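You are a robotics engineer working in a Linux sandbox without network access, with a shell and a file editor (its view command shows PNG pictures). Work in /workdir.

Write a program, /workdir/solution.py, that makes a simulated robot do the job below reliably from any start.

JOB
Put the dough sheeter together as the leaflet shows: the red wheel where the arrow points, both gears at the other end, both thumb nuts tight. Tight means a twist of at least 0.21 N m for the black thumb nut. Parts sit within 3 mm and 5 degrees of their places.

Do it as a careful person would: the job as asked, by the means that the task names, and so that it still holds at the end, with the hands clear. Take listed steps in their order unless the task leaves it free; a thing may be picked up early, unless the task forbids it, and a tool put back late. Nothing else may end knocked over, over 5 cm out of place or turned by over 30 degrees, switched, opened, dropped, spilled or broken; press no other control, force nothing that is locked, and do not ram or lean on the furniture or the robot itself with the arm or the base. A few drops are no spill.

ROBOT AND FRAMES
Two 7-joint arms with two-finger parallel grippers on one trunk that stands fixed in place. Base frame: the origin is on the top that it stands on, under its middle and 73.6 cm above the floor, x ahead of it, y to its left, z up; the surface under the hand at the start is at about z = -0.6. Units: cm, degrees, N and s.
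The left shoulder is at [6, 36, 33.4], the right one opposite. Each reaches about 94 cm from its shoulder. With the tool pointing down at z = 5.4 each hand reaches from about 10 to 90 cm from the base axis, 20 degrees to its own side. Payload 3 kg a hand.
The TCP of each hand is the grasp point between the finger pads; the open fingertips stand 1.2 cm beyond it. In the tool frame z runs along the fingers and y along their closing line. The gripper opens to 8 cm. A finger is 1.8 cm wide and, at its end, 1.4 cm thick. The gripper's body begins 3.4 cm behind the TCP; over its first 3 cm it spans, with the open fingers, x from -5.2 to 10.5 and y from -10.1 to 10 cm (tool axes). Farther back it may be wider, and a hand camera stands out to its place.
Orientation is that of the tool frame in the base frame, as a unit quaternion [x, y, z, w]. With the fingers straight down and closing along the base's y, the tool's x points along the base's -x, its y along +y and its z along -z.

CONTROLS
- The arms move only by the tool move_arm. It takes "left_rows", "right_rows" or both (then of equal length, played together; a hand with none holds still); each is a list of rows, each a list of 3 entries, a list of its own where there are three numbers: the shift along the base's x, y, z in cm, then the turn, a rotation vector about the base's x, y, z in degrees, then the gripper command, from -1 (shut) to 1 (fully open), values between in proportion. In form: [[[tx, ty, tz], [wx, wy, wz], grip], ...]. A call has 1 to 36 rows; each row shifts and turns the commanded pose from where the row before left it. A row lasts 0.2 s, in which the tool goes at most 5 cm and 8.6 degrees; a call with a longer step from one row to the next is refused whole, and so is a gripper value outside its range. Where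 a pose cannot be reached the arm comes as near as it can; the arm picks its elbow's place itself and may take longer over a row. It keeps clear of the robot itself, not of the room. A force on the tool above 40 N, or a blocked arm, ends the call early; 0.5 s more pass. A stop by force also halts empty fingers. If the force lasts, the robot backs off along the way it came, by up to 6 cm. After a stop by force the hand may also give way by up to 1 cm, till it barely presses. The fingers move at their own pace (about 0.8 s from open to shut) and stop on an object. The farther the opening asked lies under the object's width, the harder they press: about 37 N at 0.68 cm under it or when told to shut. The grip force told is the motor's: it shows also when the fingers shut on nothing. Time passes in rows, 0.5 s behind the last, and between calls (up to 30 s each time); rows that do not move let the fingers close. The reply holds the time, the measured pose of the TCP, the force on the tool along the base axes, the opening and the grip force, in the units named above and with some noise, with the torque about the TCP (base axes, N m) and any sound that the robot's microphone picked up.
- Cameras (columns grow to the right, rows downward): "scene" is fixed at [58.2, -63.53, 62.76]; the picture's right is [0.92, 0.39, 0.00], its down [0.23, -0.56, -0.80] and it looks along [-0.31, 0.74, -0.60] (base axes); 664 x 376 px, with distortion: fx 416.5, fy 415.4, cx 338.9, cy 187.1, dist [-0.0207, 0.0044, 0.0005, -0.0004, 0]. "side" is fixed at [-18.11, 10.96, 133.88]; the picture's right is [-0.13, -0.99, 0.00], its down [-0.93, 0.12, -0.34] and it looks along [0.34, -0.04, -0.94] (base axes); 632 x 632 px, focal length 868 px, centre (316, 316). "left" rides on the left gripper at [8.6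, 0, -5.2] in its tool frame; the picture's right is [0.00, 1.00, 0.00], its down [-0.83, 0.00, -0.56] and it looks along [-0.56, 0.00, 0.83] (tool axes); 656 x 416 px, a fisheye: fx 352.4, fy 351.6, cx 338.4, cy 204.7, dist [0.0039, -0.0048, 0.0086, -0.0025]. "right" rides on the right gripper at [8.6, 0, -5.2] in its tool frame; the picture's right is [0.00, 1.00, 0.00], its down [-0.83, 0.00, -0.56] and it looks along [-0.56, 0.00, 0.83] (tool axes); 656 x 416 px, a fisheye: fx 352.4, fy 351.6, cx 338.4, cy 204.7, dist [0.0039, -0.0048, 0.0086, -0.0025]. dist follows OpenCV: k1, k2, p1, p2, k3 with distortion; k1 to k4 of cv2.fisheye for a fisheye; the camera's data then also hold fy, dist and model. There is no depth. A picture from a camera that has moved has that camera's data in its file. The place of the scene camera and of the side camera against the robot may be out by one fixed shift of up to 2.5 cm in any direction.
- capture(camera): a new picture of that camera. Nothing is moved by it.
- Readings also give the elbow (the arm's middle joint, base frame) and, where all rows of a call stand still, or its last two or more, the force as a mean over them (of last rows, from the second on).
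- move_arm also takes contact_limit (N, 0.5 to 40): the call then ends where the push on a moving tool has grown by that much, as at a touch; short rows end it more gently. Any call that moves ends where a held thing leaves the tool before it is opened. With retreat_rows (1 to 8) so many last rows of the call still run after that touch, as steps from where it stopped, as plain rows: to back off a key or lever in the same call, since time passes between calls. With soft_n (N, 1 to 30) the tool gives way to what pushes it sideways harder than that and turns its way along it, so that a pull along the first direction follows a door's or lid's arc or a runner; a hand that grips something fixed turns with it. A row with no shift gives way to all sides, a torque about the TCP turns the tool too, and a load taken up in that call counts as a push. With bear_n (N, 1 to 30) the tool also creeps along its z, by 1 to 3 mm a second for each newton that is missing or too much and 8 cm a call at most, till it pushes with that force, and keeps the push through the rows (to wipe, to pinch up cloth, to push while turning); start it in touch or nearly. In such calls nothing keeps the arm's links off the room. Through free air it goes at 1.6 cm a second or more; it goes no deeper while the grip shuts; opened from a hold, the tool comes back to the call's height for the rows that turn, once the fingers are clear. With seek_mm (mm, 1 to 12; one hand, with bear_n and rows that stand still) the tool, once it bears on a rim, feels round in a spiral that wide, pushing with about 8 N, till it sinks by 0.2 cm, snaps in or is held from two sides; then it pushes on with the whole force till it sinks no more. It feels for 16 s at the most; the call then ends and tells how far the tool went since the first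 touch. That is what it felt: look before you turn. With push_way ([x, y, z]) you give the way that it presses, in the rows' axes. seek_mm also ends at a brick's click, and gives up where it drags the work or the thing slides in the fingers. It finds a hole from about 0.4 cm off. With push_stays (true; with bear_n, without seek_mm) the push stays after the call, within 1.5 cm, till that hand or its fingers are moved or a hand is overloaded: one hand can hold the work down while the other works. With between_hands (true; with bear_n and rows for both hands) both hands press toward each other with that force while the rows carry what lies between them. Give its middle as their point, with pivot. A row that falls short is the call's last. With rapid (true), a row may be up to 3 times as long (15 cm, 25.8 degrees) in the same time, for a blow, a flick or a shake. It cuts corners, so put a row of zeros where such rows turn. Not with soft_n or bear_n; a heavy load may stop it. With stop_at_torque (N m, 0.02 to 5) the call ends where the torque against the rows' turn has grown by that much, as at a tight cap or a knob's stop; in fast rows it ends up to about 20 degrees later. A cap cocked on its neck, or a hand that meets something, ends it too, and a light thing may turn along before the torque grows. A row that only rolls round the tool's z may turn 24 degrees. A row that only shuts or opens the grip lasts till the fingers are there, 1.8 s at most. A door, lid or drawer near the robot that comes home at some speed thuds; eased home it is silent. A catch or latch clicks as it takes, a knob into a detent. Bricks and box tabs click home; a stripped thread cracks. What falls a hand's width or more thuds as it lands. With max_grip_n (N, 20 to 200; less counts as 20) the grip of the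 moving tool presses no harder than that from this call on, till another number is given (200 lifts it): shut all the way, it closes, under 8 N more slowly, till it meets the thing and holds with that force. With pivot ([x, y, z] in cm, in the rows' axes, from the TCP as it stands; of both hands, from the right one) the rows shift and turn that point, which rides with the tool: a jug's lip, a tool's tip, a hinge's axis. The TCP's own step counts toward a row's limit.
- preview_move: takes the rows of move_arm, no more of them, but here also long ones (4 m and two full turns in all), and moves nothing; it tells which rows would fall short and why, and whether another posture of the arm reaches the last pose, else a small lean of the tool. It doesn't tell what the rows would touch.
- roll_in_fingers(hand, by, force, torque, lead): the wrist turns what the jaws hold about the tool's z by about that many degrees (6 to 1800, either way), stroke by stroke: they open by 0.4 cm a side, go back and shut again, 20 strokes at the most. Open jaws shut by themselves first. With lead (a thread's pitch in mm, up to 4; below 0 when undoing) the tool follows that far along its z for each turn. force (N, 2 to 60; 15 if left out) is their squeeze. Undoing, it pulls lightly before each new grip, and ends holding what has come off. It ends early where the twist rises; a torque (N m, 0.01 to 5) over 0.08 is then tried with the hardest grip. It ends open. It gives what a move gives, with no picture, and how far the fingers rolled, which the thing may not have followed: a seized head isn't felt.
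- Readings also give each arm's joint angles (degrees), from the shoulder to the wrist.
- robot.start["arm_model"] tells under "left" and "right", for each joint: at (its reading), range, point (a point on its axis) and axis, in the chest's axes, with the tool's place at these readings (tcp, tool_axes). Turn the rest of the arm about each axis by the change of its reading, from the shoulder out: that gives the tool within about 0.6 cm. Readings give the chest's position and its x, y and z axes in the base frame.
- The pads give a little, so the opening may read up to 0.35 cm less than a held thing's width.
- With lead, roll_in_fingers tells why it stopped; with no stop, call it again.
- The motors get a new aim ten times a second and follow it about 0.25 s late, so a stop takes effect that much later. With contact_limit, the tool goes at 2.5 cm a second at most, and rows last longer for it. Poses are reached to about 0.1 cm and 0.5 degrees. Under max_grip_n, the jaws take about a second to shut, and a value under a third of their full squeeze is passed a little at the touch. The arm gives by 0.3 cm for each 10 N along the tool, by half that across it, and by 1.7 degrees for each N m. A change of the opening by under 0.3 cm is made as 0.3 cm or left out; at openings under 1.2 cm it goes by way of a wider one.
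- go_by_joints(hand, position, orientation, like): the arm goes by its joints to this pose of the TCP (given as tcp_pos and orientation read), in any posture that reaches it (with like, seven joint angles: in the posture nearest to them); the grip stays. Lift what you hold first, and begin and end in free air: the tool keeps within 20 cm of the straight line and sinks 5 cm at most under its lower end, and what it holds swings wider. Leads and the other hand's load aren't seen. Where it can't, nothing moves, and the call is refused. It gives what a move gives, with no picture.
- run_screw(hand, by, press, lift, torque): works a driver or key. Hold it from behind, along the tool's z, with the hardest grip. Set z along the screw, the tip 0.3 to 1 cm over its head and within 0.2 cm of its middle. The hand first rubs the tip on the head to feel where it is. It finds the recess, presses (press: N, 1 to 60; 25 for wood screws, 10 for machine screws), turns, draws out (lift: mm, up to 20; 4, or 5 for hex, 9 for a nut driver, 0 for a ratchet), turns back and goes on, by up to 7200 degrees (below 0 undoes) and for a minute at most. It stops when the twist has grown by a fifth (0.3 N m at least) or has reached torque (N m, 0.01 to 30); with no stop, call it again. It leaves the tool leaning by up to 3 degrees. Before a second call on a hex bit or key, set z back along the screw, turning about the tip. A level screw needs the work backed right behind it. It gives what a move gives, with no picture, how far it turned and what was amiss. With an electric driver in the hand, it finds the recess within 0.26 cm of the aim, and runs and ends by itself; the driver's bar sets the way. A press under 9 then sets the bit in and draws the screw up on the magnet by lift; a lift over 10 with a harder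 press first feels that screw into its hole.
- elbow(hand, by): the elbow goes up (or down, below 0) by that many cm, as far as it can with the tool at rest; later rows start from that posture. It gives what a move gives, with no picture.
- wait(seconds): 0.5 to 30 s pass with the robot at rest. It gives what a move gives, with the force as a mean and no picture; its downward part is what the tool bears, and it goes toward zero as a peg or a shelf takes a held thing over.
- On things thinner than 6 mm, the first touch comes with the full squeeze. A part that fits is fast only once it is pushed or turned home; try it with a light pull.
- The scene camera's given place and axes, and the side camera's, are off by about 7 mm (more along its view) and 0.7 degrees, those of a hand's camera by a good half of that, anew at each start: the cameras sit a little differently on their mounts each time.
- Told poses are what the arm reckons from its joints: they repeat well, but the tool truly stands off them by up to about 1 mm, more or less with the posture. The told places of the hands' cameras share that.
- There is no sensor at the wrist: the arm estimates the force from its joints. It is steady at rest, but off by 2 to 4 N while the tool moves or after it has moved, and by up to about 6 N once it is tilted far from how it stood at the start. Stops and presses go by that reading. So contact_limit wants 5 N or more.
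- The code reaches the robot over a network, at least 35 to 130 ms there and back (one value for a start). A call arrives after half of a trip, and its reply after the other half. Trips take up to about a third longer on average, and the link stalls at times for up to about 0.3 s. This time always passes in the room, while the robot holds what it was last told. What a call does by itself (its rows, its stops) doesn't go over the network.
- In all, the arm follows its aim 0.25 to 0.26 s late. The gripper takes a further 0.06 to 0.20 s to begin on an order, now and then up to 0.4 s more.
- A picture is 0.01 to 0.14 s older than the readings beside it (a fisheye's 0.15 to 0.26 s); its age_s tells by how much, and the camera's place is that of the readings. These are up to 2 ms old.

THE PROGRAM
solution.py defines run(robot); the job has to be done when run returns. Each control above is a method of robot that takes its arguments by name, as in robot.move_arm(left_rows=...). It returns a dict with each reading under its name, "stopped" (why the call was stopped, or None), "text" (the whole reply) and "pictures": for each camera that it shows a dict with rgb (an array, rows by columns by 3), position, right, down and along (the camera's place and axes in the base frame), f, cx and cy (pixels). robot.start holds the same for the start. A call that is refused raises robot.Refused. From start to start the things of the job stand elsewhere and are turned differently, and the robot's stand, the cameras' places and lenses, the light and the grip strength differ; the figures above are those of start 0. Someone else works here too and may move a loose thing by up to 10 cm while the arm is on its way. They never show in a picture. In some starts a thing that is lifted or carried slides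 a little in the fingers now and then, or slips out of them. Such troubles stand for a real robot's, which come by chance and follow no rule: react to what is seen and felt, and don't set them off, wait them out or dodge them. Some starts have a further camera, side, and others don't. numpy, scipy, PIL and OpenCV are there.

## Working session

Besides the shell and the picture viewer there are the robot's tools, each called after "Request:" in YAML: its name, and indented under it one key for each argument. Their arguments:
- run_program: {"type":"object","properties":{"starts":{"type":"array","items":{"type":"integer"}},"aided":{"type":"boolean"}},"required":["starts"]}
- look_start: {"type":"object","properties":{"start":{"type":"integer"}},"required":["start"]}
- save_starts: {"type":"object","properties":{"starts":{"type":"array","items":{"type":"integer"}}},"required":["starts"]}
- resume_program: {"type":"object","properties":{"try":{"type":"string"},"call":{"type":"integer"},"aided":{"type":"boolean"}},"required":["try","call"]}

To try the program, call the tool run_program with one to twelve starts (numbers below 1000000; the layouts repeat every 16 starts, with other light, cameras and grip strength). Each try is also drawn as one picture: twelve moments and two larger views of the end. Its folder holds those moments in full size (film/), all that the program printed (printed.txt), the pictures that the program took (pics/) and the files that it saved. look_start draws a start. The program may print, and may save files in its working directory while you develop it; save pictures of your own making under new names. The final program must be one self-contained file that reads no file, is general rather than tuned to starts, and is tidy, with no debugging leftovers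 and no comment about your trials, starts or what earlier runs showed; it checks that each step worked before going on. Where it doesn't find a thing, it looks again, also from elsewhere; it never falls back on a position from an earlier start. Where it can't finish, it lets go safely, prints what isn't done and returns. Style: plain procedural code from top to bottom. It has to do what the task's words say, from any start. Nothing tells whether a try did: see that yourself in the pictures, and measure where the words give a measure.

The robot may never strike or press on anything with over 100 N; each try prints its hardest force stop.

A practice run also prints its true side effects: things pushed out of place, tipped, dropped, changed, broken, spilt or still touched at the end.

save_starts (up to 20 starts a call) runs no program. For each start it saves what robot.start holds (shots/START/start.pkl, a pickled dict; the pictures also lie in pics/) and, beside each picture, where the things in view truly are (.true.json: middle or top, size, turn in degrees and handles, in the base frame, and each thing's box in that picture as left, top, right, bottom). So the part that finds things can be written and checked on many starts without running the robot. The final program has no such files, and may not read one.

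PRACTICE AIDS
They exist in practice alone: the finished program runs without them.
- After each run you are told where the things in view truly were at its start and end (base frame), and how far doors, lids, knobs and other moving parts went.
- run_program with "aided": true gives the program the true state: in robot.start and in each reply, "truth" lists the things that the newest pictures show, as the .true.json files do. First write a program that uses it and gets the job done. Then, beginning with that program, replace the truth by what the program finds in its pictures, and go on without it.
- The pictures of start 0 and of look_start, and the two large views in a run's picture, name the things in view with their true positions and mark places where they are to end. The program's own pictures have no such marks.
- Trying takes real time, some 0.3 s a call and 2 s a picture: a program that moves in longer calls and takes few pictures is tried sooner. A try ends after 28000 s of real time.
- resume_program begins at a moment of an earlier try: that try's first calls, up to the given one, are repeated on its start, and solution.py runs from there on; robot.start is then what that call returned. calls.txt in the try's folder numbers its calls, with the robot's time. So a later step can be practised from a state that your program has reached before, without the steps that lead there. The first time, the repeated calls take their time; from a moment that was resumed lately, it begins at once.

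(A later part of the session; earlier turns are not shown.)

```bash
cd /workdir && cat src/c_edges.py src/d_arm.py
```

```text
# ---------------------------------------------------------------- cameras and edge fitting

def project(lens, points):
    """Pixels of points given in the axes of a fisheye camera."""
    radius = np.maximum(np.hypot(points[..., 0], points[..., 1]), 1e-9)
    angle = np.arctan2(radius, points[..., 2])
    square = angle * angle
    k = lens['dist']
    spread = angle * (1 + square * (k[0] + square * (k[1] + square * (k[2] + square * k[3])))) / radius
    return points[..., :2] * spread[..., None] * lens['f'] + lens['centre']


def pixel_rays(lens, pixels):
    """Unit rays, in the camera's axes, through pixels."""
    flat = (np.asarray(pixels, float) - lens['centre']) / lens['f']
    spread = np.maximum(np.linalg.norm(flat, axis=-1), 1e-9)
    angle, k = spread, lens['dist']
    for _ in range(4):
        square = angle * angle
        angle = spread / (1 + square * (k[0] + square * (k[1] + square * (k[2] + square * k[3]))))
    return np.concatenate([flat * (np.sin(angle) / spread)[..., None], np.cos(angle)[..., None]], -1)


def inside_distance(solids, points):
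    """Signed distance from each point to the nearest of the solids."""
    solids = solids[solids[:, 0] != HOLE]
    offset = np.abs(points[:, None, :] - solids[:, 1:4])
    over = offset - solids[:, 4:7]
    over[..., :2] += np.minimum(solids[:, 7:9], 0)
    for kind, (first, second) in ((ROD_X, (1, 2)), (ROD_Z, (0, 1))):
        rods = solids[:, 0] == kind
        if rods.any():
            radial = np.hypot(offset[:, rods, first], offset[:, rods, second])
            over[:, rods, first] = radial - solids[rods, 4 + first]
            over[:, rods, second] = -1e3
    outside = np.sqrt((np.maximum(over, 0) ** 2).sum(-1))
    return (outside + np.minimum(over.max(-1), 0)).min(1)


def hidden(solids, eye, points, shrink=0.04):
    """Which points the solids hide from an eye, all in the solids' own axes."""
    solids = solids[solids[:, 0] != HOLE]
    start = eye - solids[:, 1:4]
    way = (points - eye)[:, None, :] + 1e-9
    half = solids[:, 4:7] - shrink
    half[:, :2] -= np.maximum(solids[:, 7:9], 0)
    first, second = (-half - start) / way, (half - start) / way
    enter, leave = np.minimum(first, second).max(-1), np.maximum(first, second).min(-1)
    for kind, across in ((ROD_X, [1, 2]), (ROD_Z, [0, 1])):
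        rods = solids[:, 0] == kind
        if rods.any():
            origin, direction = start[rods][:, across], way[:, :, across]
            a = (direction ** 2).sum(-1)
            b = (direction * origin).sum(-1)
            root = b * b - a * ((origin ** 2).sum(-1) - half[rods, across[0]] ** 2)
            reach = np.sqrt(np.maximum(root, 0))
            enter[:, rods] = np.maximum(enter[:, rods], (-b - reach) / a)
            leave[:, rods] = np.where(root > 0, np.minimum(leave[:, rods], (-b + reach) / a), -1)
    return ((enter < leave) & (enter < 1) & (leave > 0)).any(1)


def solid_points(solids, owner, spots):
    """Points given as shares of their solids' half sizes."""
    half = solids[owner, 4:7].copy()
    half[:, :2] -= solids[owner, 7:9] * (spots[:, 2:3] + 1) / 2
    return solids[owner, 1:4] + half * spots


def crease_spots(solids, spacing):
    """Samples of the sharp edges: owning solid, spot, and a second spot further along the edge."""
    rows = []
    for index, solid in enumerate(solids):
        if solid[0] == BOX:
            for axis in range(3):
                count = max(2, int(round(2 * solid[4 + axis] / spacing)))
                for first in (-1, 1):
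                    for second in (-1, 1):
                        for share in (np.arange(count) + 0.5) / count * 2 - 1:
                            spot = np.roll([share, first, second], axis)
                            rows.append([index, *spot, *(spot + 0.01 * np.eye(3)[axis])])
        else:
            axis = 0 if solid[0] == ROD_X else 2
            count = max(12, int(2 * np.pi * solid[5] / spacing))
            for end in (-1, 1):
                for angle in np.arange(count) * 2 * np.pi / count:
                    rows.append([index, *np.roll([end, np.cos(angle), np.sin(angle)], axis),
                                 *np.roll([end, np.cos(angle + 0.01), np.sin(angle + 0.01)], axis)])
    rows = np.array(rows)
    owner, spots, ahead = rows[:, 0].astype(int), rows[:, 1:4], rows[:, 4:7]
    points = solid_points(solids, owner, spots)
    along = unit(solid_points(solids, owner, ahead) - points)
    side = unit(np.cross(along, np.where(np.abs(along[:, 2:3]) > 0.9, X, Z) + 1e-6))
    side = np.where((solids[owner, :1] == ROD_X), X, side)
    other = np.cross(along, side)
    filled = sum(inside_distance(solids, points + 0.03 * (a * side + b * other)) < 0
                 for a in (-1, 1) for b in (-1, 1))
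    bevel = ((solids[owner, 7:9] != 0) & (np.abs(spots[:, :2]) == 1)).any(1)
    sharp = (filled % 2 == 1) | bevel | (solids[owner, 0] == HOLE)
    return owner[sharp], spots[sharp], ahead[sharp]


def outline_spots(model, eye):
    """The sharp edges plus the flanks of the round solids as an eye sees them."""
    solids = model['solids']
    if 'creases' not in model:
        model['creases'] = crease_spots(solids, model['spacing'])
    owner, spots, ahead = ([part] for part in model['creases'])
    for index in np.flatnonzero((solids[:, 0] == ROD_X) | (solids[:, 0] == ROD_Z)):
        axis = 0 if solids[index, 0] == ROD_X else 2
        _, a, b = np.roll(eye - solids[index, 1:4], -axis)
        count = int(round(2 * solids[index, 4 + axis] / model['spacing']))
        if count == 0 or np.hypot(a, b) <= solids[index, 5]:
            continue
        shares = (np.arange(count) + 0.5) / count * 2 - 1
        for sign in (-1, 1):
            angle = np.arctan2(b, a) + sign * np.arccos(solids[index, 5] / np.hypot(a, b))
            flank = np.roll(np.c_[shares, np.tile([np.cos(angle), np.sin(angle)], (count, 1))], axis, 1)
            owner.append(np.full(count, index))
            spots.append(flank)
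            ahead.append(flank + 0.01 * np.eye(3)[axis])
    return np.concatenate(owner), np.concatenate(spots), np.concatenate(ahead)


def visible_edges(view, model, seen, scale, screens):
    """Edge samples that show in a view; seen and the screens' poses are in the camera's axes."""
    solids = model['solids']
    eye = inverse(seen)[:3, 3] / scale
    owner, spots, ahead = outline_spots(model, eye)
    points = solid_points(solids, owner, spots)
    in_camera = apply(seen, points * scale)
    pixels = project(view['lens'], in_camera)
    step = project(view['lens'], apply(seen, solid_points(solids, owner, ahead) * scale)) - pixels
    height, width = view['image'].shape[:2]
    good = (in_camera[:, 2] > 1) & (pixels > 5).all(1) & (pixels < [width - 6, height - 6]).all(1)
    good[good] = ~hidden(solids, eye, points[good] + 0.03 * unit(eye - points[good]))
    good &= (solids[owner, 0] != HOLE) | (spots[:, 2] * (eye[2] - solids[owner, 3]) > 0)
    for screen, screen_seen, screen_scale in screens:
        back = inverse(screen_seen)
        good[good] = ~hidden(screen, back[:3, 3] / screen_scale, apply(back, in_camera[good]) / screen_scale)
    along = unit(step[good])
    return {'points': points[good], 'pixels': pixels[good], 'normal': np.c_[-along[:, 1], along[:, 0]],
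            'owner': owner[good], 'spots': spots[good]}


def sample(image, pixels):
    pixels = pixels.astype(np.float32)
    return cv2.remap(image, pixels[..., 0], pixels[..., 1], cv2.INTER_LINEAR, borderMode=cv2.BORDER_REPLICATE)


def edge_candidates(view, edges, reach):
    """For each sample the offsets along its normal of the strongest colour steps, with their strengths."""
    steps = np.arange(-reach - 1.5, reach + 1.6, 0.5)
    normal = edges['normal']
    along = np.c_[normal[:, 1], -normal[:, 0]]
    line = edges['pixels'][:, None] + steps[None, :, None] * normal[:, None]
    profile = sum(sample(view['image'], line + side * along[:, None]) for side in (-1.3, 0, 1.3)) / 3
    slope = np.linalg.norm(profile[:, 4:] - profile[:, :-4], axis=-1)
    before, here, after = slope[:, :-2], slope[:, 1:-1], slope[:, 2:]
    peaks = np.where((here >= before) & (here > after), here, 0)
    offsets = steps[3:-3] + 0.25 * (before - after) / np.minimum(before - 2 * here + after, -1e-6)
    best = np.argsort(-peaks, 1)[:, :4]
    rows = np.arange(len(peaks))[:, None]
    strength = np.clip((peaks[rows, best] - view['grain']) / (peaks[rows, best] + 2 * view['grain']), 0, 1)
    return np.where(strength > 0, offsets[rows, best], 1e3), strength


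def fit_edges(sights, place, start, spread, reaches=(8, 5, 3, 2)):
    """Fits models to the edges in pictures.

    sights: (view, model, screens) each. place(values) gives for each sight the model's pose in the
    camera's axes and its scale. start and spread are the prior of the values.
    Returns the values, the share of edges that were found, and the values' covariance.
    """
    start, spread = np.asarray(start, float), np.asarray(spread, float)
    values, share, normal_matrix = start.copy(), 0.0, np.diag(spread ** -2.0)

    def offsets_of(found, at):
        placed = place(at)
        return np.concatenate([
            ((project(sights[index][0]['lens'], apply(placed[index][0], edges['points'] * placed[index][1]))
              - edges['pixels']) * edges['normal']).sum(1) for index, edges in found])

    for reach in reaches:
        found = [(index, visible_edges(view, model, seen, scale, screens))
                 for index, ((view, model, screens), (seen, scale)) in enumerate(zip(sights, place(values)))]
        found = [(index, edges) for index, edges in found if len(edges['points'])]
        if not found:
            return values, 0.0, np.linalg.inv(normal_matrix)
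        candidates = [edge_candidates(sights[index][0], edges, reach) for index, edges in found]
        offsets, strength = (np.concatenate(part) for part in zip(*candidates))
        slope = np.array([offsets_of(found, values + step) / 1e-3 for step in np.eye(len(values)) * 1e-3]).T
        change = np.zeros(len(values))
        for width in np.geomspace(reach * 0.6, max(0.6, reach * 0.2), 6):
            miss = offsets - (slope @ change)[:, None]
            pull = strength * np.exp(-0.5 * (miss / width) ** 2)
            pull = pull / (pull.sum(1, keepdims=True) + 0.15) * strength / max(width, 1.0) ** 2
            weight = pull.sum(1)
            normal_matrix = slope.T @ (slope * weight[:, None]) + np.diag(spread ** -2.0)
            change += np.linalg.solve(normal_matrix,
                                      slope.T @ (pull * miss).sum(1) + (start - values - change) / spread ** 2)
        miss = offsets - (slope @ change)[:, None]
        share = float(np.mean((np.sqrt(strength) * np.exp(-0.5 * (miss / 0.8) ** 2)).max(1)))
        values = values + change
    return values, share, np.linalg.inv(normal_matrix)


def make_view(picture, hand, mount, opening):
    """A hand camera's picture made ready for fitting; tool is the hand's pose when it was taken."""
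    told = pose(picture['position'], np.c_[picture['right'], picture['down'], picture['along']])
    told[:3, :3] = Rotation.from_matrix(told[:3, :3]).as_matrix()
    image = cv2.GaussianBlur(np.log(picture['rgb'].astype(np.float32) + 30), (0, 0), 0.6)
    steps = np.linalg.norm(image[:, 2:] - image[:, :-2], axis=-1)
    lens = {'f': np.array([picture['f'], picture['fy']]), 'dist': np.asarray(picture['dist']),
            'centre': np.array([picture['cx'], picture['cy']])}
    return {'hand': hand, 'rgb': picture['rgb'], 'image': image, 'lens': lens, 'opening': opening,
            'tool': told @ inverse(mount), 'grain': max(0.012, 1.3 * float(np.median(steps)))}


# ---------------------------------------------------------------- arm kinematics

def make_arm(start, hand):
    """Joint axes and a cover of spheres (link, middle, radius) from the robot's own description."""
    told = start['arm_model'][hand]
    chest = np.array(start['chest position'], float)
    point, axis = np.array(told['point']) + chest, unit(np.array(told['axis']))
    tool = pose(told['tcp'] + chest, Rotation.from_matrix(np.array(told['tool_axes']).T).as_matrix())
    shoulder, upper, elbow, wrist = point[1], point[2], point[3], point[4]
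    fore = axis[4] * np.sign((wrist - elbow) @ axis[4])
    spheres = [(0, shoulder - Z * drop, 6.2) for drop in (7, 13, 19)]
    spheres += [(1, shoulder + (upper - shoulder) * share, 6.2) for share in (0.25, 0.45, 0.65, 0.85)]
    spheres += [(3, wrist - fore * back, 6.0) for back in (38, 32, 26, 20)]
    spheres += [(4, wrist, 5.8)]
    for a in SIGNS:
        spheres += [(0, shoulder + a * 6.5 * axis[1], 6.5), (2, elbow + a * 5.5 * axis[3], 6.2),
                    (4, wrist + a * 7.5 * axis[5], 5.0)]
        spheres += [(4, wrist - fore * back + a * aside * axis[5], 4.0) for back, aside in ((7, 8.5), (14, 6.5))]
    spheres += [(5, apply(tool, (0, 0, -back)), 5.2) for back in (18, 24)]
    link, middle, radius = (np.array(column) for column in zip(*spheres))
    cross = np.array([np.cross(np.eye(3), way) for way in axis])
    return {'at': np.array(told['at']), 'range': np.array(told['range']), 'point': point, 'axis': axis,
            'cross': cross, 'tool': tool, 'link': link, 'middle': middle, 'radius': radius}


def link_motions(arm, joints):
    """For rows of joint angles, how each link is turned and shifted from the described posture."""
    angle = np.radians(joints - arm['at'])[:, :, None, None]
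    single = np.eye(3) + np.sin(angle) * arm['cross'] + (1 - np.cos(angle)) * (arm['cross'] @ arm['cross'])
    offset = arm['point'] - (single @ arm['point'][:, :, None])[..., 0]
    turns, shifts = [single[:, 0]], [offset[:, 0]]
    for joint in range(1, 7):
        shifts.append(shifts[-1] + (turns[-1] @ offset[:, joint, :, None])[..., 0])
        turns.append(turns[-1] @ single[:, joint])
    return np.stack(turns, 1), np.stack(shifts, 1)


def tool_poses(arm, turns, shifts):
    poses = np.tile(np.eye(4), (len(turns), 1, 1))
    poses[:, :3, :3], poses[:, :3, 3] = turns[:, 6], shifts[:, 6]
    return poses @ arm['tool']


def sphere_middles(arm, turns, shifts):
    return (turns[:, arm['link']] @ arm['middle'][:, :, None])[..., 0] + shifts[:, arm['link']]


def solve_joints(arm, joints, targets, rounds, frozen=None):
    """Damped least squares towards the target poses; gives the joints and whether each got there."""
    joints = np.array(joints, float)
    for index in range(rounds + 1):
        turns, shifts = link_motions(arm, joints)
        poses = tool_poses(arm, turns, shifts)
        swing = Rotation.from_matrix(targets[..., :3, :3] @ poses[:, :3, :3].transpose(0, 2, 1)).as_rotvec()
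        error = np.c_[targets[..., :3, 3] - poses[:, :3, 3], 25 * swing]
        size = np.linalg.norm(error, axis=1)
        if index == rounds or size.max() < 0.01:
            return joints, size < 0.08
        axes = (turns @ arm['axis'][:, :, None])[..., 0]
        points = (turns @ arm['point'][:, :, None])[..., 0] + shifts
        slope = np.concatenate([np.cross(axes, poses[:, None, :3, 3] - points), 25 * axes], 2)
        if frozen is not None:
            slope[:, frozen] = 0
        error *= np.minimum(1, 12 / np.maximum(size, 1e-9))[:, None]
        damping = (0.2 + np.minimum(size, 10))[:, None, None] * np.eye(6)
        step = slope @ np.linalg.solve(slope.transpose(0, 2, 1) @ slope + damping, error[:, :, None])
        joints = np.clip(joints + np.degrees(step[..., 0]), *arm['range'].T)


def bearing_and_roll(arm, tool):
    """The first and last joint's angles for a tool pose, roughly, with the elbow straight up."""
    inward = np.sign(arm['axis'][0][2])
    bearing = inward * heading(tool[:3, 3] - arm['point'][0])
    return bearing, wrapped(bearing - inward * heading(-tool[:3, 0]) + 45) - 45


def postures(arm, targets):
    """Postures with differently swung elbows that put the tool at the targets, with each one's target."""
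    seeds, which = [], []
    for index, target in enumerate(targets):
        bearing, roll = bearing_and_roll(arm, target)
        for swing in (0, -20, 20, -40, 40, -60, 60, -80, 80, -100, 100):
            for wrap in [0] if abs(roll + 45) < 110 else [0, -360 * np.sign(roll + 45)]:
                seeds.append([bearing - swing, -10, swing, 135, 0, 50, np.clip(roll + wrap, -200, 110)])
                which.append(index)
    joints, reached = solve_joints(arm, seeds, np.array(targets)[which], 28, frozen=2)
    return joints[reached], np.array(which)[reached]


def limit_room(arm, joints):
    return np.minimum(joints - arm['range'][:, 0], arm['range'][:, 1] - joints).min(-1)


def between(first, second, step=3.0, step_angle=8.0):
    """Poses along the straight way from one pose to another, without the first."""
    swing = rotation_vector(second[:3, :3] @ first[:3, :3].T)
    count = int(max(1, np.ceil(distance(first, second) / step), np.ceil(np.linalg.norm(swing) / step_angle)))
    return [pose(first[:3, 3] + share * (second[:3, 3] - first[:3, 3]),
                 nudge(np.r_[0, 0, 0, swing * share])[:3, :3] @ first[:3, :3])
            for share in np.arange(1, count + 1) / count]
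```

```bash
cd /workdir && cat src/e_motion.py
```

```text
# ---------------------------------------------------------------- clearances

WAY_MARGIN = 2.0
JOINT_WEIGHTS = np.array([1, 1, 1, 1, 0.6, 0.6, 0.3])
PARKED = np.array([0, -25, 0, 110, 0, 80, 0.0])


def make_thing(kind, at, scale, shape=None):
    return {'kind': kind, 'model': shape or MODELS[kind], 'pose': at, 'scale': scale, 'placed': False, 'tries': 0}


def model_points(shape):
    if 'points' not in shape:
        solids = np.r_[shape['solids'], WHEEL_SWEEP] if shape is MODELS['wheel roller'] else shape['solids']
        shape['points'] = surface_points(solids, shape['spacing'] * 1.2)
    return shape['points']


def thing_points(thing, at=None):
    return apply(thing['pose'] if at is None else at, model_points(thing['model']) * thing['scale'])


def thinned(points, spacing):
    return points[np.unique(np.round(points / spacing), axis=0, return_index=True)[1]]


def group_points(group, spacing):
    return thinned(np.concatenate([apply(at, surface_points(solids, spacing)) for at, solids in group]), spacing / 2)


def tool_now(job, hand):
    reply = job['reply']
    return pose(reply[hand + '_tcp_pos'], Rotation.from_quat(reply[hand + '_orientation']).as_matrix())


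def joints_now(job, hand):
    return np.array(job['reply'][hand + '_joint angles'], float)


def opening_now(job, hand):
    return job['reply'][hand + '_gripper_width']


def held_by(job, hand):
    return job['held'] if job['held'] and job['held']['hand'] == hand else None


def hand_cover(job, hand):
    """Coarse points on a hand and on what it holds, in the tool's axes."""
    points = [job['hand points'], surface_points(finger_solids(opening_now(job, hand)), 2.5)]
    held = held_by(job, hand)
    if held:
        points.append(thinned(thing_points(held['thing'], held['seat']), 1.2))
    return np.concatenate(points)


def lying_things(job, without=()):
    gone = [*without, job['held']['thing']] if job['held'] else without
    return [thing for thing in job['things'] if not any(thing is other for other in gone)]


def surroundings(job, hand, without=()):
    """Points on all that an arm has to keep clear of."""
    other = OTHER[hand]
    arm = job['arms'][other]
    middles = sphere_middles(arm, *link_motions(arm, joints_now(job, other)[None]))[0]
    ball = unit(surface_points(np.array([box((0, 0, 0), (1, 1, 1))], float), 0.7))
    points = np.concatenate([job['robot points'], apply(tool_now(job, other), hand_cover(job, other)),
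                             (middles[:, None] + arm['radius'][:, None, None] * ball).reshape(-1, 3)]
                            + [thing_points(thing) for thing in lying_things(job, without)])
    return {'points': points, 'tree': cKDTree(points, balanced_tree=False), 'cover': hand_cover(job, hand),
            'arm': job['arms'][hand]}


def wall_room(job, points):
    """How far points are from the table and the walls."""
    return (job['bounds'][:, 3] - points @ job['bounds'][:, :3].T).min(-1)


def arm_room(job, hand, joints, scene, with_hand=True):
    """For rows of joint angles, the least gap to the surroundings and to the arm's own foot."""
    arm = job['arms'][hand]
    turns, shifts = link_motions(arm, joints)
    middles, radii, link = sphere_middles(arm, turns, shifts), arm['radius'], arm['link']
    gaps = np.minimum(scene['tree'].query(middles[:, link > 0], distance_upper_bound=14)[0],
                      wall_room(job, middles[:, link > 0])) - radii[link > 0]
    tools = tool_poses(arm, turns, shifts)
    cover = scene['cover'] @ tools[:, :3, :3].transpose(0, 2, 1) + tools[:, None, :3, 3]
    room = np.minimum(gaps.min(1), 6)
    for row in range(len(joints)):
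        wrist = cdist(middles[row, link >= 4], middles[row, link <= 1]) - radii[link >= 4, None] - radii[link <= 1]
        own = cdist(cover[row], middles[row, link <= 3]) - radii[link <= 3]
        room[row] = min(room[row], wrist.min() + 1, own.min())
    if with_hand:
        gaps = np.minimum(scene['tree'].query(cover, distance_upper_bound=7)[0] - 0.6, wall_room(job, cover))
        room = np.minimum(room, gaps.min(1))
    return room


def make_gauge(group, low, high):
    """A table of the distances to a group of solids, in steps of a millimetre."""
    lines = [np.arange(first, last, 0.1) for first, last in zip(low, high)]
    layers = []
    for x in lines[0]:
        points = np.stack(np.meshgrid(x, lines[1], lines[2], indexing='ij'), -1).reshape(-1, 3)
        layers.append(np.min([inside_distance(solids, apply(inverse(at), points)) for at, solids in group], 0))
    return np.float32(low), np.array(layers, np.float32).reshape([len(line) for line in lines])


def read_gauge(gauge, x, y, z):
    low, table = gauge
    index = 0
    for values, first, size in zip((x, y, z), low, table.shape):
        index = index * size + np.clip((values - first) * 10 + 0.5, 0, size - 1).astype(np.int32)
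    return table.ravel()[index]


def hand_room(job, points, tools, openings):
    """For each tool pose and opening, the least gap between the hand and the points, up to a centimetre."""
    tools, gaps = np.float32(tools), []
    points, halves = np.float32(points).T, np.broadcast_to(np.float32(openings) / 2, len(tools))
    for first in range(0, len(tools), 16):
        part = slice(first, first + 16)
        x, y, z = (tools[part, :3, :3].transpose(0, 2, 1) @ (points - tools[part, :3, 3:])).transpose(1, 0, 2)
        y = np.abs(y)
        row, column = np.nonzero((x > -6.2) & (x < 12) & (y < 11.4) & (z > -20) & (z < 2.2))
        x, y, z = x[row, column], y[row, column], z[row, column]
        least = np.ones(len(halves[part]), np.float32)
        np.minimum.at(least, row, np.minimum(read_gauge(job['body gauge'], x, y, z),
                                             read_gauge(job['finger gauge'], x, y - halves[part][row], z)))
        gaps.append(least)
    return np.concatenate(gaps)


# ---------------------------------------------------------------- moving

def take_reply(job, hand, reply, aim=None):
    """Keeps a move's readings and the pose that the arm now aims at; tells whether it went through."""
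    job['reply'] = reply
    now = tool_now(job, hand)
    aim = now if aim is None else aim
    through = not reply['stopped'] and distance(now, aim) < 0.7 and angle_between(now, aim) < 3
    debug_move(job, hand, through, aim)
    job['aim'][hand] = aim if through else now
    held = held_by(job, hand)
    if held:
        held['thing']['pose'] = now @ held['seat']
        if opening_now(job, hand) < 0.45 * held['opening']:
            raise InterruptedError('the ' + held['thing']['kind'] + ' slipped out of the fingers')
    return through


def rows_to(job, hand, targets, step=4.0):
    rows, last = [], job['aim'][hand]
    for target in targets:
        for stage in between(last, target, step):
            swing = rotation_vector(stage[:3, :3] @ last[:3, :3].T)
            rows.append([(stage[:3, 3] - last[:3, 3]).tolist(), swing.tolist(), job['grip'][hand]])
            last = stage
    return rows


def glide(job, hand, *targets, step=4.0, **options):
    """Moves the tool in straight lines; tells whether it got there."""
    rows = rows_to(job, hand, targets, step)
    for first in range(0, len(rows), 36):
        part, aim = rows[first:first + 36], job['aim'][hand]
        for shift, swing, _ in part:
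            aim = pose(aim[:3, 3] + shift, nudge(np.r_[shift, swing])[:3, :3] @ aim[:3, :3])
        if not take_reply(job, hand, job['robot'].move_arm(**{hand + '_rows': part}, **options), aim):
            return False
    return True


def set_opening(job, hand, opening, **options):
    job['grip'][hand] = float(np.clip(opening / 4 - 1, -1, 1))
    glide(job, hand, job['aim'][hand], **options)


def follow(arm, joints, targets):
    """The postures that an arm takes along a straight way of its tool, or None."""
    way = []
    for target in targets:
        joints, reached = solve_joints(arm, [joints], target, 8)
        joints = joints[0]
        if not reached[0] or limit_room(arm, joints) < 1:
            return None
        way.append(joints)
    return np.array(way)


def tool_at(arm, joints):
    return tool_poses(arm, *link_motions(arm, np.array([joints], float)))[0]


def raised(arm, joints, height, inward):
    """A posture with the tool higher up and drawn in from the room's edges."""
    at = tool_at(arm, joints)
    target = shifted(at, Z * max(4, height - at[2, 3]) + np.clip([35, 0, 0] - at[:3, 3], -inward, inward) * (1, 1, 0))
    return solve_joints(arm, [joints], target, 12)[0][0]


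def way_is_clear(job, hand, stations, scene):
    """Checks a way that runs straight in the joints from station to station."""
    way = np.concatenate([np.linspace(first, second, 2 + int((np.abs(second - first) * JOINT_WEIGHTS).max() / 2))
                          for first, second in zip(stations, stations[1:])])
    gone = np.r_[0, np.cumsum((np.abs(np.diff(way, axis=0)) * JOINT_WEIGHTS).max(1))]
    first, last = arm_room(job, hand, way[[0, -1]], scene)
    need = np.minimum(WAY_MARGIN, np.minimum(first + 0.08 * gone, last + 0.08 * (gone[-1] - gone))) - 0.2
    return all((arm_room(job, hand, way[part::4], scene) >= need[part::4]).all() for part in range(min(4, len(way))))


def routes(job, hand, goal):
    """Ways to a posture, the plain ones first."""
    arm, start = job['arms'][hand], joints_now(job, hand)
    yield [start, goal]
    for height, inward in ((22, 0), (28, 4), (34, 0), (44, 4)):
        up, over = raised(arm, start, height, inward), raised(arm, goal, height, inward)
        yield [start, up, goal]
        yield [start, over, goal]
        yield [start, up, over, goal]
    for spread in np.linspace(0, 40, 60):
        up, over = (raised(arm, joints, job['chance'].uniform(15, 40), job['chance'].choice((0, 4))) for joints in (start, goal))
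        middle = np.r_[20, -20, 0, 120, 0, 60, (start[6] + goal[6]) / 2] + job['chance'].normal(0, 1, 7) * spread
        yield [start, up, np.clip(middle, *(arm['range'] + (5, -5)).T), over, goal]


def travel(job, hand, goal, scene):
    """Takes an arm through free air to a posture; tells whether it got there."""
    arm = job['arms'][hand]
    for stations in routes(job, hand, goal):
        if not way_is_clear(job, hand, stations, scene):
            continue
        for first, second in zip(stations, stations[1:]):
            hops = 1 + int((np.abs(second - first) * JOINT_WEIGHTS).max() / 60)
            for joints in np.linspace(first, second, hops + 1)[1:]:
                target = tool_at(arm, joints)
                try:
                    reply = job['robot'].go_by_joints(
                        hand=hand, position=target[:3, 3].tolist(), like=joints.tolist(),
                        orientation=Rotation.from_matrix(target[:3, :3]).as_quat().tolist())
                except job['robot'].Refused:
                    debug('refused', hand, joints, _sys.exc_info()[1])
                    return False
                if not take_reply(job, hand, reply, target):
                    return False
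        return True
    debug('no route', hand, joints_now(job, hand), goal)
    return False


def park(job, hand):
    if np.abs(joints_now(job, hand) - PARKED).max() < 12:
        return True
    return any(travel(job, hand, PARKED, surroundings(job, hand)) for _ in range(2))


def take_turn(job, hand):
    """Only one arm works at a time; the other waits high above its own side."""
    if not park(job, OTHER[hand]):
        raise RuntimeError('the ' + OTHER[hand] + ' arm finds no way out')


def posture_cost(arm, joints, near):
    return ((np.abs(joints - near) * JOINT_WEIGHTS).sum(-1) * 0.3 + np.abs(joints[..., [2, 4]]).sum(-1) * 0.3
            + np.maximum(0, 15 - limit_room(arm, joints)) * 4)


def clear_postures(job, hand, targets, scene, margin, with_hand=True, count=3):
    """The handiest postures with room that put the tool at one of the targets, with the target's index."""
    arm = job['arms'][hand]
    joints, which = postures(arm, targets)
    cost = posture_cost(arm, joints, joints_now(job, hand))
    order = np.argsort(np.where(limit_room(arm, joints) > 3, cost, np.inf))[:np.sum(limit_room(arm, joints) > 3)]
    found = []
    for first in range(0, len(order), 12):
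        part = order[first:first + 12]
        room = arm_room(job, hand, joints[part], scene, with_hand)
        found += [(cost[row] + 12 * max(0, 4 - gap), row) for row, gap in zip(part, room) if gap > margin]
        if len(found) >= count:
            break
    return [(joints[row], which[row]) for _, row in sorted(found)[:count]]


# ---------------------------------------------------------------- looking

def take_view(job, hand):
    picture = job['robot'].capture(camera=hand)['pictures'][hand]
    view = make_view(picture, hand, job['told mounts'][hand], opening_now(job, hand))
    keep_view(job, view, picture)
    return view


def camera_of(job, view):
    return view['tool'] @ job['mounts'][view['hand']]


def look_from(job, hand, eye, target, scene, steepest=70):
    """Takes a picture of a target from a place, if the arm can get its camera there."""
    along = unit(np.asarray(target, float) - eye)
    right = unit(np.cross(along, Z + 0.001 * X))
    straight = pose(eye, np.c_[right, np.cross(along, right), along])
    targets = np.array([straight @ pose(axes=turn(Z, roll)) @ inverse(job['mounts'][hand]) for roll in range(0, 360, 30)])
    covers = scene['cover'][::3] @ targets[:, :3, :3].transpose(0, 2, 1) + targets[:, None, :3, 3]
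    room = np.minimum(scene['tree'].query(covers, distance_upper_bound=4)[0], wall_room(job, covers)).min(1)
    targets = targets[(room > WAY_MARGIN) & (targets[:, 2, 2] < -np.cos(np.radians(steepest)))]
    if len(targets):
        for joints, _ in clear_postures(job, hand, targets, scene, WAY_MARGIN, count=2):
            if travel(job, hand, joints, scene):
                return take_view(job, hand)
    return None
```

```bash
cd /workdir && cat src/i_a_grips.py
```

```text
# ---------------------------------------------------------------- planning grips

# The leaflet's steps: what is fitted, its name, and its place in the frame.
STEPS = ([('wheel roller', 'wheel roller', (0, 0, SLOT_FLOOR + 1.02))]
         + [('block', 'lower block', (a * UPRIGHT_X, 0, SLOT_FLOOR + 3.16)) for a in SIGNS]
         + [('plain roller', 'plain roller', (0, 0, SLOT_FLOOR + 5.3))]
         + [('block', 'upper block', (a * UPRIGHT_X, 0, SLOT_FLOOR + 7.44)) for a in SIGNS]
         + [('bridge', 'bridge', (0, 0, UPRIGHT_TOP))]
         + [('nut', 'thumb nut', (a * UPRIGHT_X, a * STUD_Y, UPRIGHT_TOP + BRIDGE_THICKNESS + 0.75)) for a in SIGNS]
         + [('plate', 'feed plate', (0, a * PIN_Y, PIN_POST_TOP)) for a in SIGNS])
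HALF_TURNS = [np.eye(3), turn(Z, 180)]
ROLLS = [turn(X, roll) for roll in range(-45, 46, 15)]
SYMMETRIES = {'wheel roller': ROLLS, 'plain roller': ROLLS, 'bridge': HALF_TURNS, 'plate': HALF_TURNS,
              'block': HALF_TURNS + [turn(X, 180), turn(Y, 180)], 'nut': spun([np.eye(3)], range(0, 360, 20))}
# The faces that a part can be set down on, from the right one to the worst.
FACES = {'block': [[np.eye(3), turn(X, 180)], [turn(axis, 90 * a) for axis in (X, Y) for a in SIGNS]],
         'nut': [[np.eye(3)], [turn(Y, 90 * a) for a in SIGNS], [turn(Y, 180)]],
         'plate': [[np.eye(3)], [turn(Y, 90 * a) for a in SIGNS], [turn(Y, 180)]]}
LEAST_GAP, STEEPEST = 0.2, 56


def loosened(width, slack=0.7):
    """The opening at which the fingers are clear of a width."""
    return np.clip(np.add(width, slack), 1.3, 8)


def grip_family(scale, width, closings, spots, offsets, pitches, exact=True):
    """Grips that put a spot of the part at an offset from the TCP; spots and offsets end with a cost."""
    return [{'tool': pose(np.multiply(spot[:3], scale), closing @ turn(Y, pitch)) @ pose((-aside, 0, -depth)),
             'width': width * scale, 'cost': spot[3] + cost, 'exact': exact}
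            for closing in closings for spot in spots for aside, depth, cost in offsets for pitch in pitches]


def make_grips(job, kind):
    """The ways to hold a part. With an exact grip it can go to its place; the others only serve to lay it elsewhere."""
    scale = job['frame']['scale']
    across, along = [half @ DOWN for half in HALF_TURNS], [turn(Z, 90 * a) @ DOWN for a in SIGNS]
    middle, pitches, around = [(0, 0, 0, 0)], range(-40, 41, 10), range(-180, 180, 10)
    if 'roller' in kind:
        balance = 0.5 if kind == 'wheel roller' else -0.3
        grips = grip_family(scale, 4.0, across, [(x, 0, 0, 1.5 * abs(x - balance)) for x in np.arange(-4.5, 4.6, 0.75)],
                            [(0, 0, 0)], range(-50, 51, 5))
        if kind == 'wheel roller':
            grips += grip_family(scale, 1.23, along, [(9.28, 0, 2.4, 25)], [(0, 0, 0)], pitches, False)
    elif kind == 'bridge':
        offsets = [(0, 0.55, 0), (0, 0.9, 1)]
        grips = grip_family(scale, 1.38, across[:1], [(x, 0, 1.75, 1.5 * abs(x)) for x in np.arange(-2.7, 2.8, 0.9)], offsets, pitches)
        grips += grip_family(scale, 6.72, along[:1], [(0, 0, 1.75, 5)], offsets, pitches, False)
        grips += grip_family(scale, 5.88, across[:1], [(x, 0, 0.4, 4 + abs(x)) for x in (-7, -5, 5, 7)], [(0, 1, 0)], pitches, False)
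    elif kind == 'plate':
        grips = grip_family(scale, 0.49, along, [(5.415, y, 1.6, abs(y)) for y in (-1.8, -0.9, 0, 0.9, 1.8)],
                            [(0, 0.55, 0), (0, 0.9, 1.5)], pitches)
        grips += grip_family(scale, 5.66, across, [(0, 0, 0.3, 2), (5.3, 0, 1.2, 3)], [(0, 0.5, 0), (0, 1.1, 1)], around, False)
    elif kind == 'nut':
        grips = grip_family(scale, 2.86, across[:1], [(0, 0, 0.2, 0)], [(0, 0.65, 0), (0, 0.95, 2)], [0])
        grips += grip_family(scale, 2.86, across[:1], [(0, 0, 0.1, 0)], [(0, 0.3, 0), (0, 0.65, 0.5), (0, 1, 2)], around, False)
    else:
        offsets = [(aside, depth, 3 * abs(aside) + cost) for aside in (-0.45, 0, 0.45)
                   for depth, cost in ((0.55, 0), (0.85, 0.3), (1.15, 1.5))]
        grips = grip_family(scale, 2.26, along[:1], middle, offsets, range(-90, 90, 10))
        offsets = [(0, depth, 2 * depth) for depth in (0.55, 1.0, 1.4)]
        grips += grip_family(scale, 2.8, across[:1], middle, offsets, range(-90, 90, 10), False)
        grips += grip_family(scale, 2.2, [turn(X, 90) @ DOWN], middle, offsets, range(-90, 90, 10), False)
    gaps = hand_room(job, model_points(MODELS[kind]) * scale, [grip['tool'] for grip in grips],
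                     [grip['width'] + 0.5 for grip in grips])
    return [grip for grip, gap in zip(grips, gaps) if gap > 0.12]


def points_near(scene, place, radius=24):
    return scene['points'][scene['tree'].query_ball_point(place, radius)]


def tool_gaps(job, points, tools, openings):
    """The least gaps between the hand at these poses and the points, the table or the walls."""
    tools = np.asarray(tools)
    tips = np.array([(0.9 * a, b, 1.2) for a, b in CORNERS]) * np.ones((len(tools), 1, 1))
    tips[..., 1] *= np.reshape(openings, (-1, 1)) / 2 + 1.42
    walls = [wall_room(job, corners @ tools[:, :3, :3].transpose(0, 2, 1) + tools[:, None, :3, 3]).min(1)
             for corners in (job['hand points'], tips)]
    return np.min([hand_room(job, points, tools, openings), walls[0] - 0.3, walls[1] + 0.1], 0)


def shaft_gaps(job, points, tools, openings, back=0.0, least=LEAST_GAP):
    """The same for the whole way in: straight down, and then by so much along the fingers."""
    tools, gaps = np.asarray(tools), np.ones(len(tools))
    openings = np.broadcast_to(openings, len(tools))
    for along, up in [(along, 0) for along in np.arange(0, back + 0.1, 0.8)] + [(back, up) for up in (1, 2, 3.5, 5.5, 8, 11)]:
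        left = gaps >= least
        if left.any():
            moved = tools[left]
            moved[:, :3, 3] += up * Z - along * moved[:, :3, 2]
            gaps[left] = np.minimum(gaps[left], tool_gaps(job, points, moved, openings[left]))
    return gaps


def tilt_cost(tool):
    return (slant(-tool[:3, 2]) / 14) ** 2


def strain(scene, tool):
    """What a leaning tool and a wrist near its end cost."""
    return tilt_cost(tool) + 0.4 * max(0, abs(bearing_and_roll(scene['arm'], tool)[1] + 45) - 140)


def ways_in(job, scene, thing, goal, seats, width):
    """For each seat in the hand, the ways for a part to its place: cost, tool pose, and how far short the hand stops."""
    points, ways = points_near(scene, goal[:3, 3]), [[] for _ in seats]
    trials = [(index, goal @ pose(axes=symmetry) @ inverse(seat))
              for index, seat in enumerate(seats) for symmetry in SYMMETRIES[thing['kind']]]
    trials = [(index, tool) for index, tool in trials
              if slant(-tool[:3, 2]) < 45 and not ('roller' in thing['kind'] and abs(tool[2, 1]) > 0.14)]
    slot = UPRIGHT_TOP * thing['scale'] + table_height(job) - goal[2, 3]
    for short in np.arange(0, slot - 0.7, 0.3) if thing['kind'] == 'block' else [0]:
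        if trials:
            gaps = shaft_gaps(job, points, [shifted(tool, Z * short) for _, tool in trials], loosened(width))
            for (index, tool), gap in zip(trials, gaps):
                if gap >= LEAST_GAP:
                    ways[index].append((strain(scene, tool) + short + 1.2 / gap, tool, short))
            trials = [trial for trial, gap in zip(trials, gaps) if gap < (0.5 if short == 0 else LEAST_GAP)]
    return [sorted(found, key=lambda way: way[0]) for found in ways]


def grudge(job, tool):
    """What it costs to come back to a grip that has been tried."""
    return sum(cost for old, cost in job['tried'] if distance(tool, old) < 1.5 and angle_between(tool, old) < 25)


def ways_to_take(job, scene, thing, grips):
    """Grips for which the hand has room where the part lies, the best first."""
    points = np.concatenate([points_near(scene, thing['pose'][:3, 3]), thing_points(thing)])
    trials = [(grip, thing['pose'] @ pose(axes=symmetry) @ grip['tool'])
              for grip in grips for symmetry in SYMMETRIES[thing['kind']]]
    trials = sorted([(grip['cost'] + strain(scene, tool) + grudge(job, tool), grip, tool)
                     for grip, tool in trials if slant(-tool[:3, 2]) < STEEPEST], key=lambda trial: trial[0])
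    for first in range(0, len(trials), 100):
        costs, grips, tools = zip(*trials[first:first + 100])
        options = [(slack, back, loosened([grip['width'] for grip in grips], slack))
                   for slack in (0.7, 1.2, 2.0) for back in (0, 2.4)]
        gaps = np.array([shaft_gaps(job, points, tools, openings, back) for _, back, openings in options])
        extra = np.where(gaps >= LEAST_GAP, 1.2 / np.maximum(gaps, 0.1), np.inf) + [[1 / slack + back / 2] for slack, back, _ in options]
        for index in np.argsort(costs + extra.min(0))[:np.isfinite(extra.min(0)).sum()]:
            _, back, openings = options[extra[:, index].argmin()]
            yield {'cost': costs[index] + extra[:, index].min(), 'grip': grips[index], 'tool': tools[index],
                   'opening': openings[index], 'back': back}


def pinches(thing, tools, openings):
    """How deep a small part lies between the pads at these poses, and how wide it is there."""
    x, y, z = (tools[:, :3, :3].transpose(0, 2, 1) @ (thinned(thing_points(thing), 0.25).T - tools[:, :3, 3:])).transpose(1, 0, 2)
    depth = np.minimum(1.2 - z, 1.2 - np.abs(x)) * (np.abs(y) < openings[:, None] / 2)
    bite = np.zeros(len(tools))
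    for level in np.arange(0.1, 1.01, 0.1):
        inside = depth > level
        width = np.where(inside, y, -9).max(1) - np.where(inside, y, 9).min(1)
        bite += 0.1 * ramp(width / np.ptp(model_points(thing['model']), axis=0)[:2].max() / thing['scale'], 0.45, 0.62)
    return bite


def cramped_ways(job, scene, thing):
    """Searches all leanings of the hand for some pinch of a small part where no regular grip has room."""
    middle, chance = thing['pose'][:3, 3], job['chance']
    points = np.concatenate([thinned(points_near(scene, middle, 20), 0.3), thinned(thing_points(thing), 0.2)])

    def judge(values):
        tools = np.tile(np.eye(4), (len(values), 1, 1))
        tools[:, :3, :3] = Rotation.from_euler('ZYX', values[:, :3], degrees=True).as_matrix() @ DOWN
        tools[:, :3, 3] = middle - (tools[:, :3, :3] @ values[:, 3:6, None])[..., 0]
        bite, gaps = pinches(thing, tools, values[:, 6]), shaft_gaps(job, points, tools, values[:, 6], least=0.1)
        worth = (np.minimum(gaps, 0.3) + 0.3 * np.minimum(gaps, 0.6) + np.minimum(bite, 0.45) + 0.3 * bite - 0.04 * np.abs(values[:, 4])
                 - (values[:, 1] / 140) ** 2 - (values[:, 2] / 60) ** 2 - [grudge(job, tool) / 40 for tool in tools])
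        return worth, tools, bite, gaps

    low, high = np.array([-720, -50, -25, -0.8, -2.5, 0.3, 3]), np.array([720, 50, 25, 0.8, 2.5, 2.2, 8])
    values = chance.uniform(low, high, (2400, 7))
    values[:, 4] *= (values[:, 6] - 3) / 5
    sector = (values[:, 0] % 360 // 15).astype(int)
    worth = judge(values)[0]
    values = np.array([values[sector == index][rank] for index in range(24) for rank in np.argsort(-worth[sector == index])[:2]])
    for reach in np.geomspace(1, 0.1, 22):
        trials = np.clip(values[:, None] + chance.normal(0, reach, (len(values), 10, 7)) * (8, 8, 5, 0.3, 0.5, 0.25, 0.6), low, high)
        trials[:, 0] = values
        worth = judge(trials.reshape(-1, 7))[0].reshape(len(values), -1)
        values = trials[np.arange(len(values)), worth.argmax(1)]
    worth, tools, bite, gaps = judge(values)
    debug('cramped', [(round(worth[i], 2), round(bite[i], 2), round(gaps[i], 2), values[i].round(1)) for i in np.argsort(-worth)[:2]])
    for index in np.argsort(-worth):
        if bite[index] > 0.25 and gaps[index] > 0.12:
            tool = tools[index] @ pose((0, values[index, 4], 0))
            yield {'cost': -worth[index], 'tool': tools[index], 'opening': values[index, 6], 'back': 0, 'aside': values[index, 4],
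                   'grip': {'tool': inverse(thing['pose']) @ tool, 'width': 2.6 * thing['scale'], 'exact': False}}


def free_height(job, scene, tool, cover, least):
    """How far over a pose the hand, with what it holds, is in free air."""
    for height in np.arange(least, 24, 1.5):
        if scene['tree'].query(apply(shifted(tool, Z * height), cover), distance_upper_bound=3)[0].min() > 2.2:
            break
    return height


def posture_over(job, hand, scene, tool, height, back=0.0):
    """A posture over a tool pose from which the arm can go straight down to it, or None."""
    above = shifted(tool, Z * height - back * tool[:3, 2])
    for joints, _ in clear_postures(job, hand, [above], scene, 1.0, with_hand=False):
        way = follow(job['arms'][hand], joints, between(above, shifted(tool, -Z * 0.3)))
        if way is not None and arm_room(job, hand, way, scene, with_hand=False).min() > 0.6:
            return joints
    return None


def stretch(job, hand, places):
    """How far places are from an arm's handiest distance."""
    return np.abs(np.linalg.norm(places[..., :2] - job['arms'][hand]['point'][0, :2], axis=-1) - 48)


def hands_for(job, place):
    return sorted(HANDS, key=lambda hand: stretch(job, hand, place) - 4 * (hand == job['busy']))


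def planning_scene(job, hand, without):
    """The surroundings as they will be once the other arm has made way."""
    other, arm = OTHER[hand], job['arms'][OTHER[hand]]
    at = tool_at(arm, PARKED)
    parked = {other + '_joint angles': PARKED, other + '_tcp_pos': at[:3, 3],
              other + '_orientation': Rotation.from_matrix(at[:3, :3]).as_quat()}
    return surroundings({**job, 'reply': {**job['reply'], **parked}}, hand, without)


def plan_take(job, hand, scene, thing, ways, can_finish):
    """The first of the ways to take a part that the arm reaches and can go on from."""
    tried = []
    for way in ways:
        if any(angle_between(way['tool'], old) < 13 and distance(way['tool'], old) < 2 for old in tried):
            continue
        cover = np.concatenate([scene['cover'], thinned(thing_points(thing, inverse(way['grip']['tool'])), 1)])
        height = free_height(job, scene, way['tool'], cover, 7.5)
        joints = posture_over(job, hand, scene, way['tool'], height, way['back'])
        if joints is None:
            tried.append(way['tool'])
        elif can_finish(way['grip']):
            return {**way, 'hand': hand, 'joints': joints, 'height': height}
    return None


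def plan_fitting(job, thing, goal, without=()):
    """A way to take a part so that it can go straight to its place, or None."""
    grips = [grip for grip in job['grips'][thing['kind']] if grip['exact']]
    plans = []
    for hand in hands_for(job, thing['pose'][:3, 3]):
        scene = planning_scene(job, hand, [thing, *without])
        ways = ways_in(job, scene, thing, goal, [inverse(grip['tool']) for grip in grips], grips[0]['width'])
        usable = [{**grip, 'cost': grip['cost'] + found[0][0], 'ways': found} for grip, found in zip(grips, ways) if found]
        plan = plan_take(job, hand, scene, thing, ways_to_take(job, scene, thing, usable), lambda grip: any(
            posture_over(job, hand, scene, tool, 11) is not None for _, tool, _ in grip['ways'][:4]))
        if plan:
            plans.append(plan)
            if plan['cost'] < 11:
                break
    return min(plans, key=lambda plan: plan['cost'], default=None)


def lying_rank(thing):
    """How many quarter turns a part is from lying on its right face."""
    levels = FACES.get(thing['kind'], [[np.eye(3)]])
    return int(np.argmax([max(face[2] @ thing['pose'][2, :3] for face in faces) for faces in levels]))


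def ways_to_rest(job, thing, seat, width):
    """How a part that sits so in the hand can be laid on the open table: cost, rank of the face, and the part's pose."""
    faces = [[turn(Y, -5) @ roll for roll in ROLLS]] if thing['kind'] == 'wheel roller' else [ROLLS]
    ways = []
    for rank, level in enumerate(FACES.get(thing['kind'], faces if 'roller' in thing['kind'] else [[np.eye(3)]])):
        for face in level:
            for ease in (0, -7, 7, -14, 14) if thing['kind'] in ('block', 'nut') else (0,):
                at = pose(axes=face @ turn(seat[1, :3], ease))
                at[:3, 3] = 35, 0, table_height(job) - thing_points(thing, at)[:, 2].min()
                tool = at @ inverse(seat)
                if slant(-tool[:3, 2]) < STEEPEST and tool_gaps(job, np.zeros((0, 3)), [tool], width + 1)[0] > 0.1:
                    ways.append((40 * rank + abs(ease) + tilt_cost(tool) / 2, rank, at))
                    break
    return sorted(ways, key=lambda way: way[0])


def plan_laying_down(job, hand, scene, thing, seat, width):
    """A free spot to lay a part on: the part's pose, the tool's, and the posture over it; or None."""
    heights = scene['points'][:, 2] - table_height(job)
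    low, tall = (cKDTree(scene['points'][(heights > least) & (heights < 22), :2], balanced_tree=False) for least in (-1, 3.5))
    spots = GRID[::8, ::8][(on_table(job, 8) & (GRID[..., 0] > 10))[::8, ::8]]
    room = low.query(spots)[0]
    cost = (np.maximum(0, 13 - tall.query(spots)[0]) + np.maximum(0, 6 - room) + 0.04 * np.linalg.norm(spots - thing['pose'][:2, 3], axis=1)
            + 0.4 * np.maximum(0, stretch(job, hand, spots) - 11) + 100 * (room < 3))
    tried = 0
    for _, _, lying in ways_to_rest(job, thing, seat, width)[:2]:
        for spot in spots[np.argsort(cost)[:150]]:
            points = points_near(scene, (*spot, 0), 32)
            for yaw in range(0, 360, 30):
                at = pose((*spot, lying[2, 3]), turn(Z, yaw) @ lying[:3, :3])
                tool = at @ inverse(seat)
                if low.query(thinned(thing_points(thing, at), 1)[:, :2])[0].min() > 1.5 and shaft_gaps(job, points, [tool], width + 1, least=0.1)[0] > 0.1:
                    joints, tried = posture_over(job, hand, scene, tool, 8), tried + 1
                    if joints is not None:
                        return {'at': at, 'tool': tool, 'joints': joints, 'height': 8}
                    if tried > 80:
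                        return None
    return None


def plan_shifting(job, thing, without=()):
    """A way to take a part so that it can be laid down elsewhere, on a better face if need be; or None."""
    grips = []
    for grip in job['grips'][thing['kind']]:
        ways = ways_to_rest(job, thing, inverse(grip['tool']), grip['width'])
        if ways and ways[0][1] <= lying_rank(thing):
            grips.append({**grip, 'cost': grip['cost'] + ways[0][0]})
    for cramped in (False, True)[:2 if thing['kind'] in ('block', 'nut') else 1]:
        found = None
        for hand in hands_for(job, thing['pose'][:3, 3]):
            scene = planning_scene(job, hand, [thing, *without])
            found = (found or list(cramped_ways(job, scene, thing))) if cramped else None
            plan = plan_take(job, hand, scene, thing, found if cramped else ways_to_take(job, scene, thing, grips),
                             lambda grip: plan_laying_down(job, hand, scene, thing, inverse(grip['tool']), grip['width']))
            if plan:
                return plan
    return None


def neighbours(job, thing, reach):
    """The other loose parts that come so near to a part, the nearest first."""
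    tree = cKDTree(thing_points(thing))
    gaps = [(tree.query(thinned(thing_points(other), 0.5))[0].min(), other) for other in loose_parts(job) if other is not thing]
    return [other for gap, other in sorted(gaps, key=lambda pair: pair[0]) if gap < reach]


def burdens(job, thing):
    """The parts that would be caught if a part were lifted."""
    swept = np.concatenate([thinned(thing_points(thing), 0.4) + Z * height for height in np.arange(0.4, 5, 0.4)])
    return [other for other in neighbours(job, thing, 2) if other['pose'][2, 3] > thing_points(thing)[:, 2].min() + 0.3
            and inside_distance(other['model']['solids'], apply(inverse(other['pose']), swept) / other['scale']).min() < -0.15]


def blockers(job, thing):
    """The parts that leave the hand no room at a part."""
    near = neighbours(job, thing, 8)
    for other in near:
        if plan_shifting(job, thing, [other]):
            yield other
    if len(near) > 1 and plan_shifting(job, thing, near):
        yield from near


def crowds_the_frame(job, thing):
    """Whether a part lies on the frame's base, or where the fitted rollers would be in the way of the hand."""
    frame = job['frame']
    outside = (np.abs(apply(inverse(frame['pose']), thing_points(thing))[:, :2]) - np.multiply((10, 8.5), frame['scale'])).max(1).min()
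    if outside > 8 or thing['kind'] == 'wheel roller':
        return False
    fitted = np.concatenate([thing_points(make_thing(kind, goal_of(job, place), frame['scale']))
                             for kind, _, place in STEPS if 'roller' in kind and kind != thing['kind']])
    if outside < -0.3 or cKDTree(fitted[:, :2]).query(thing_points(thing)[:, :2])[0].min() < 1:
        return True
    points = np.r_[fitted, thing_points(frame)]
    scene = {'points': points, 'tree': cKDTree(points), 'arm': job['arms']['left']}
    return not any(slant(-way['tool'][:3, 2]) < 35 for way in ways_to_take(job, scene, thing, job['grips'][thing['kind']]))
```

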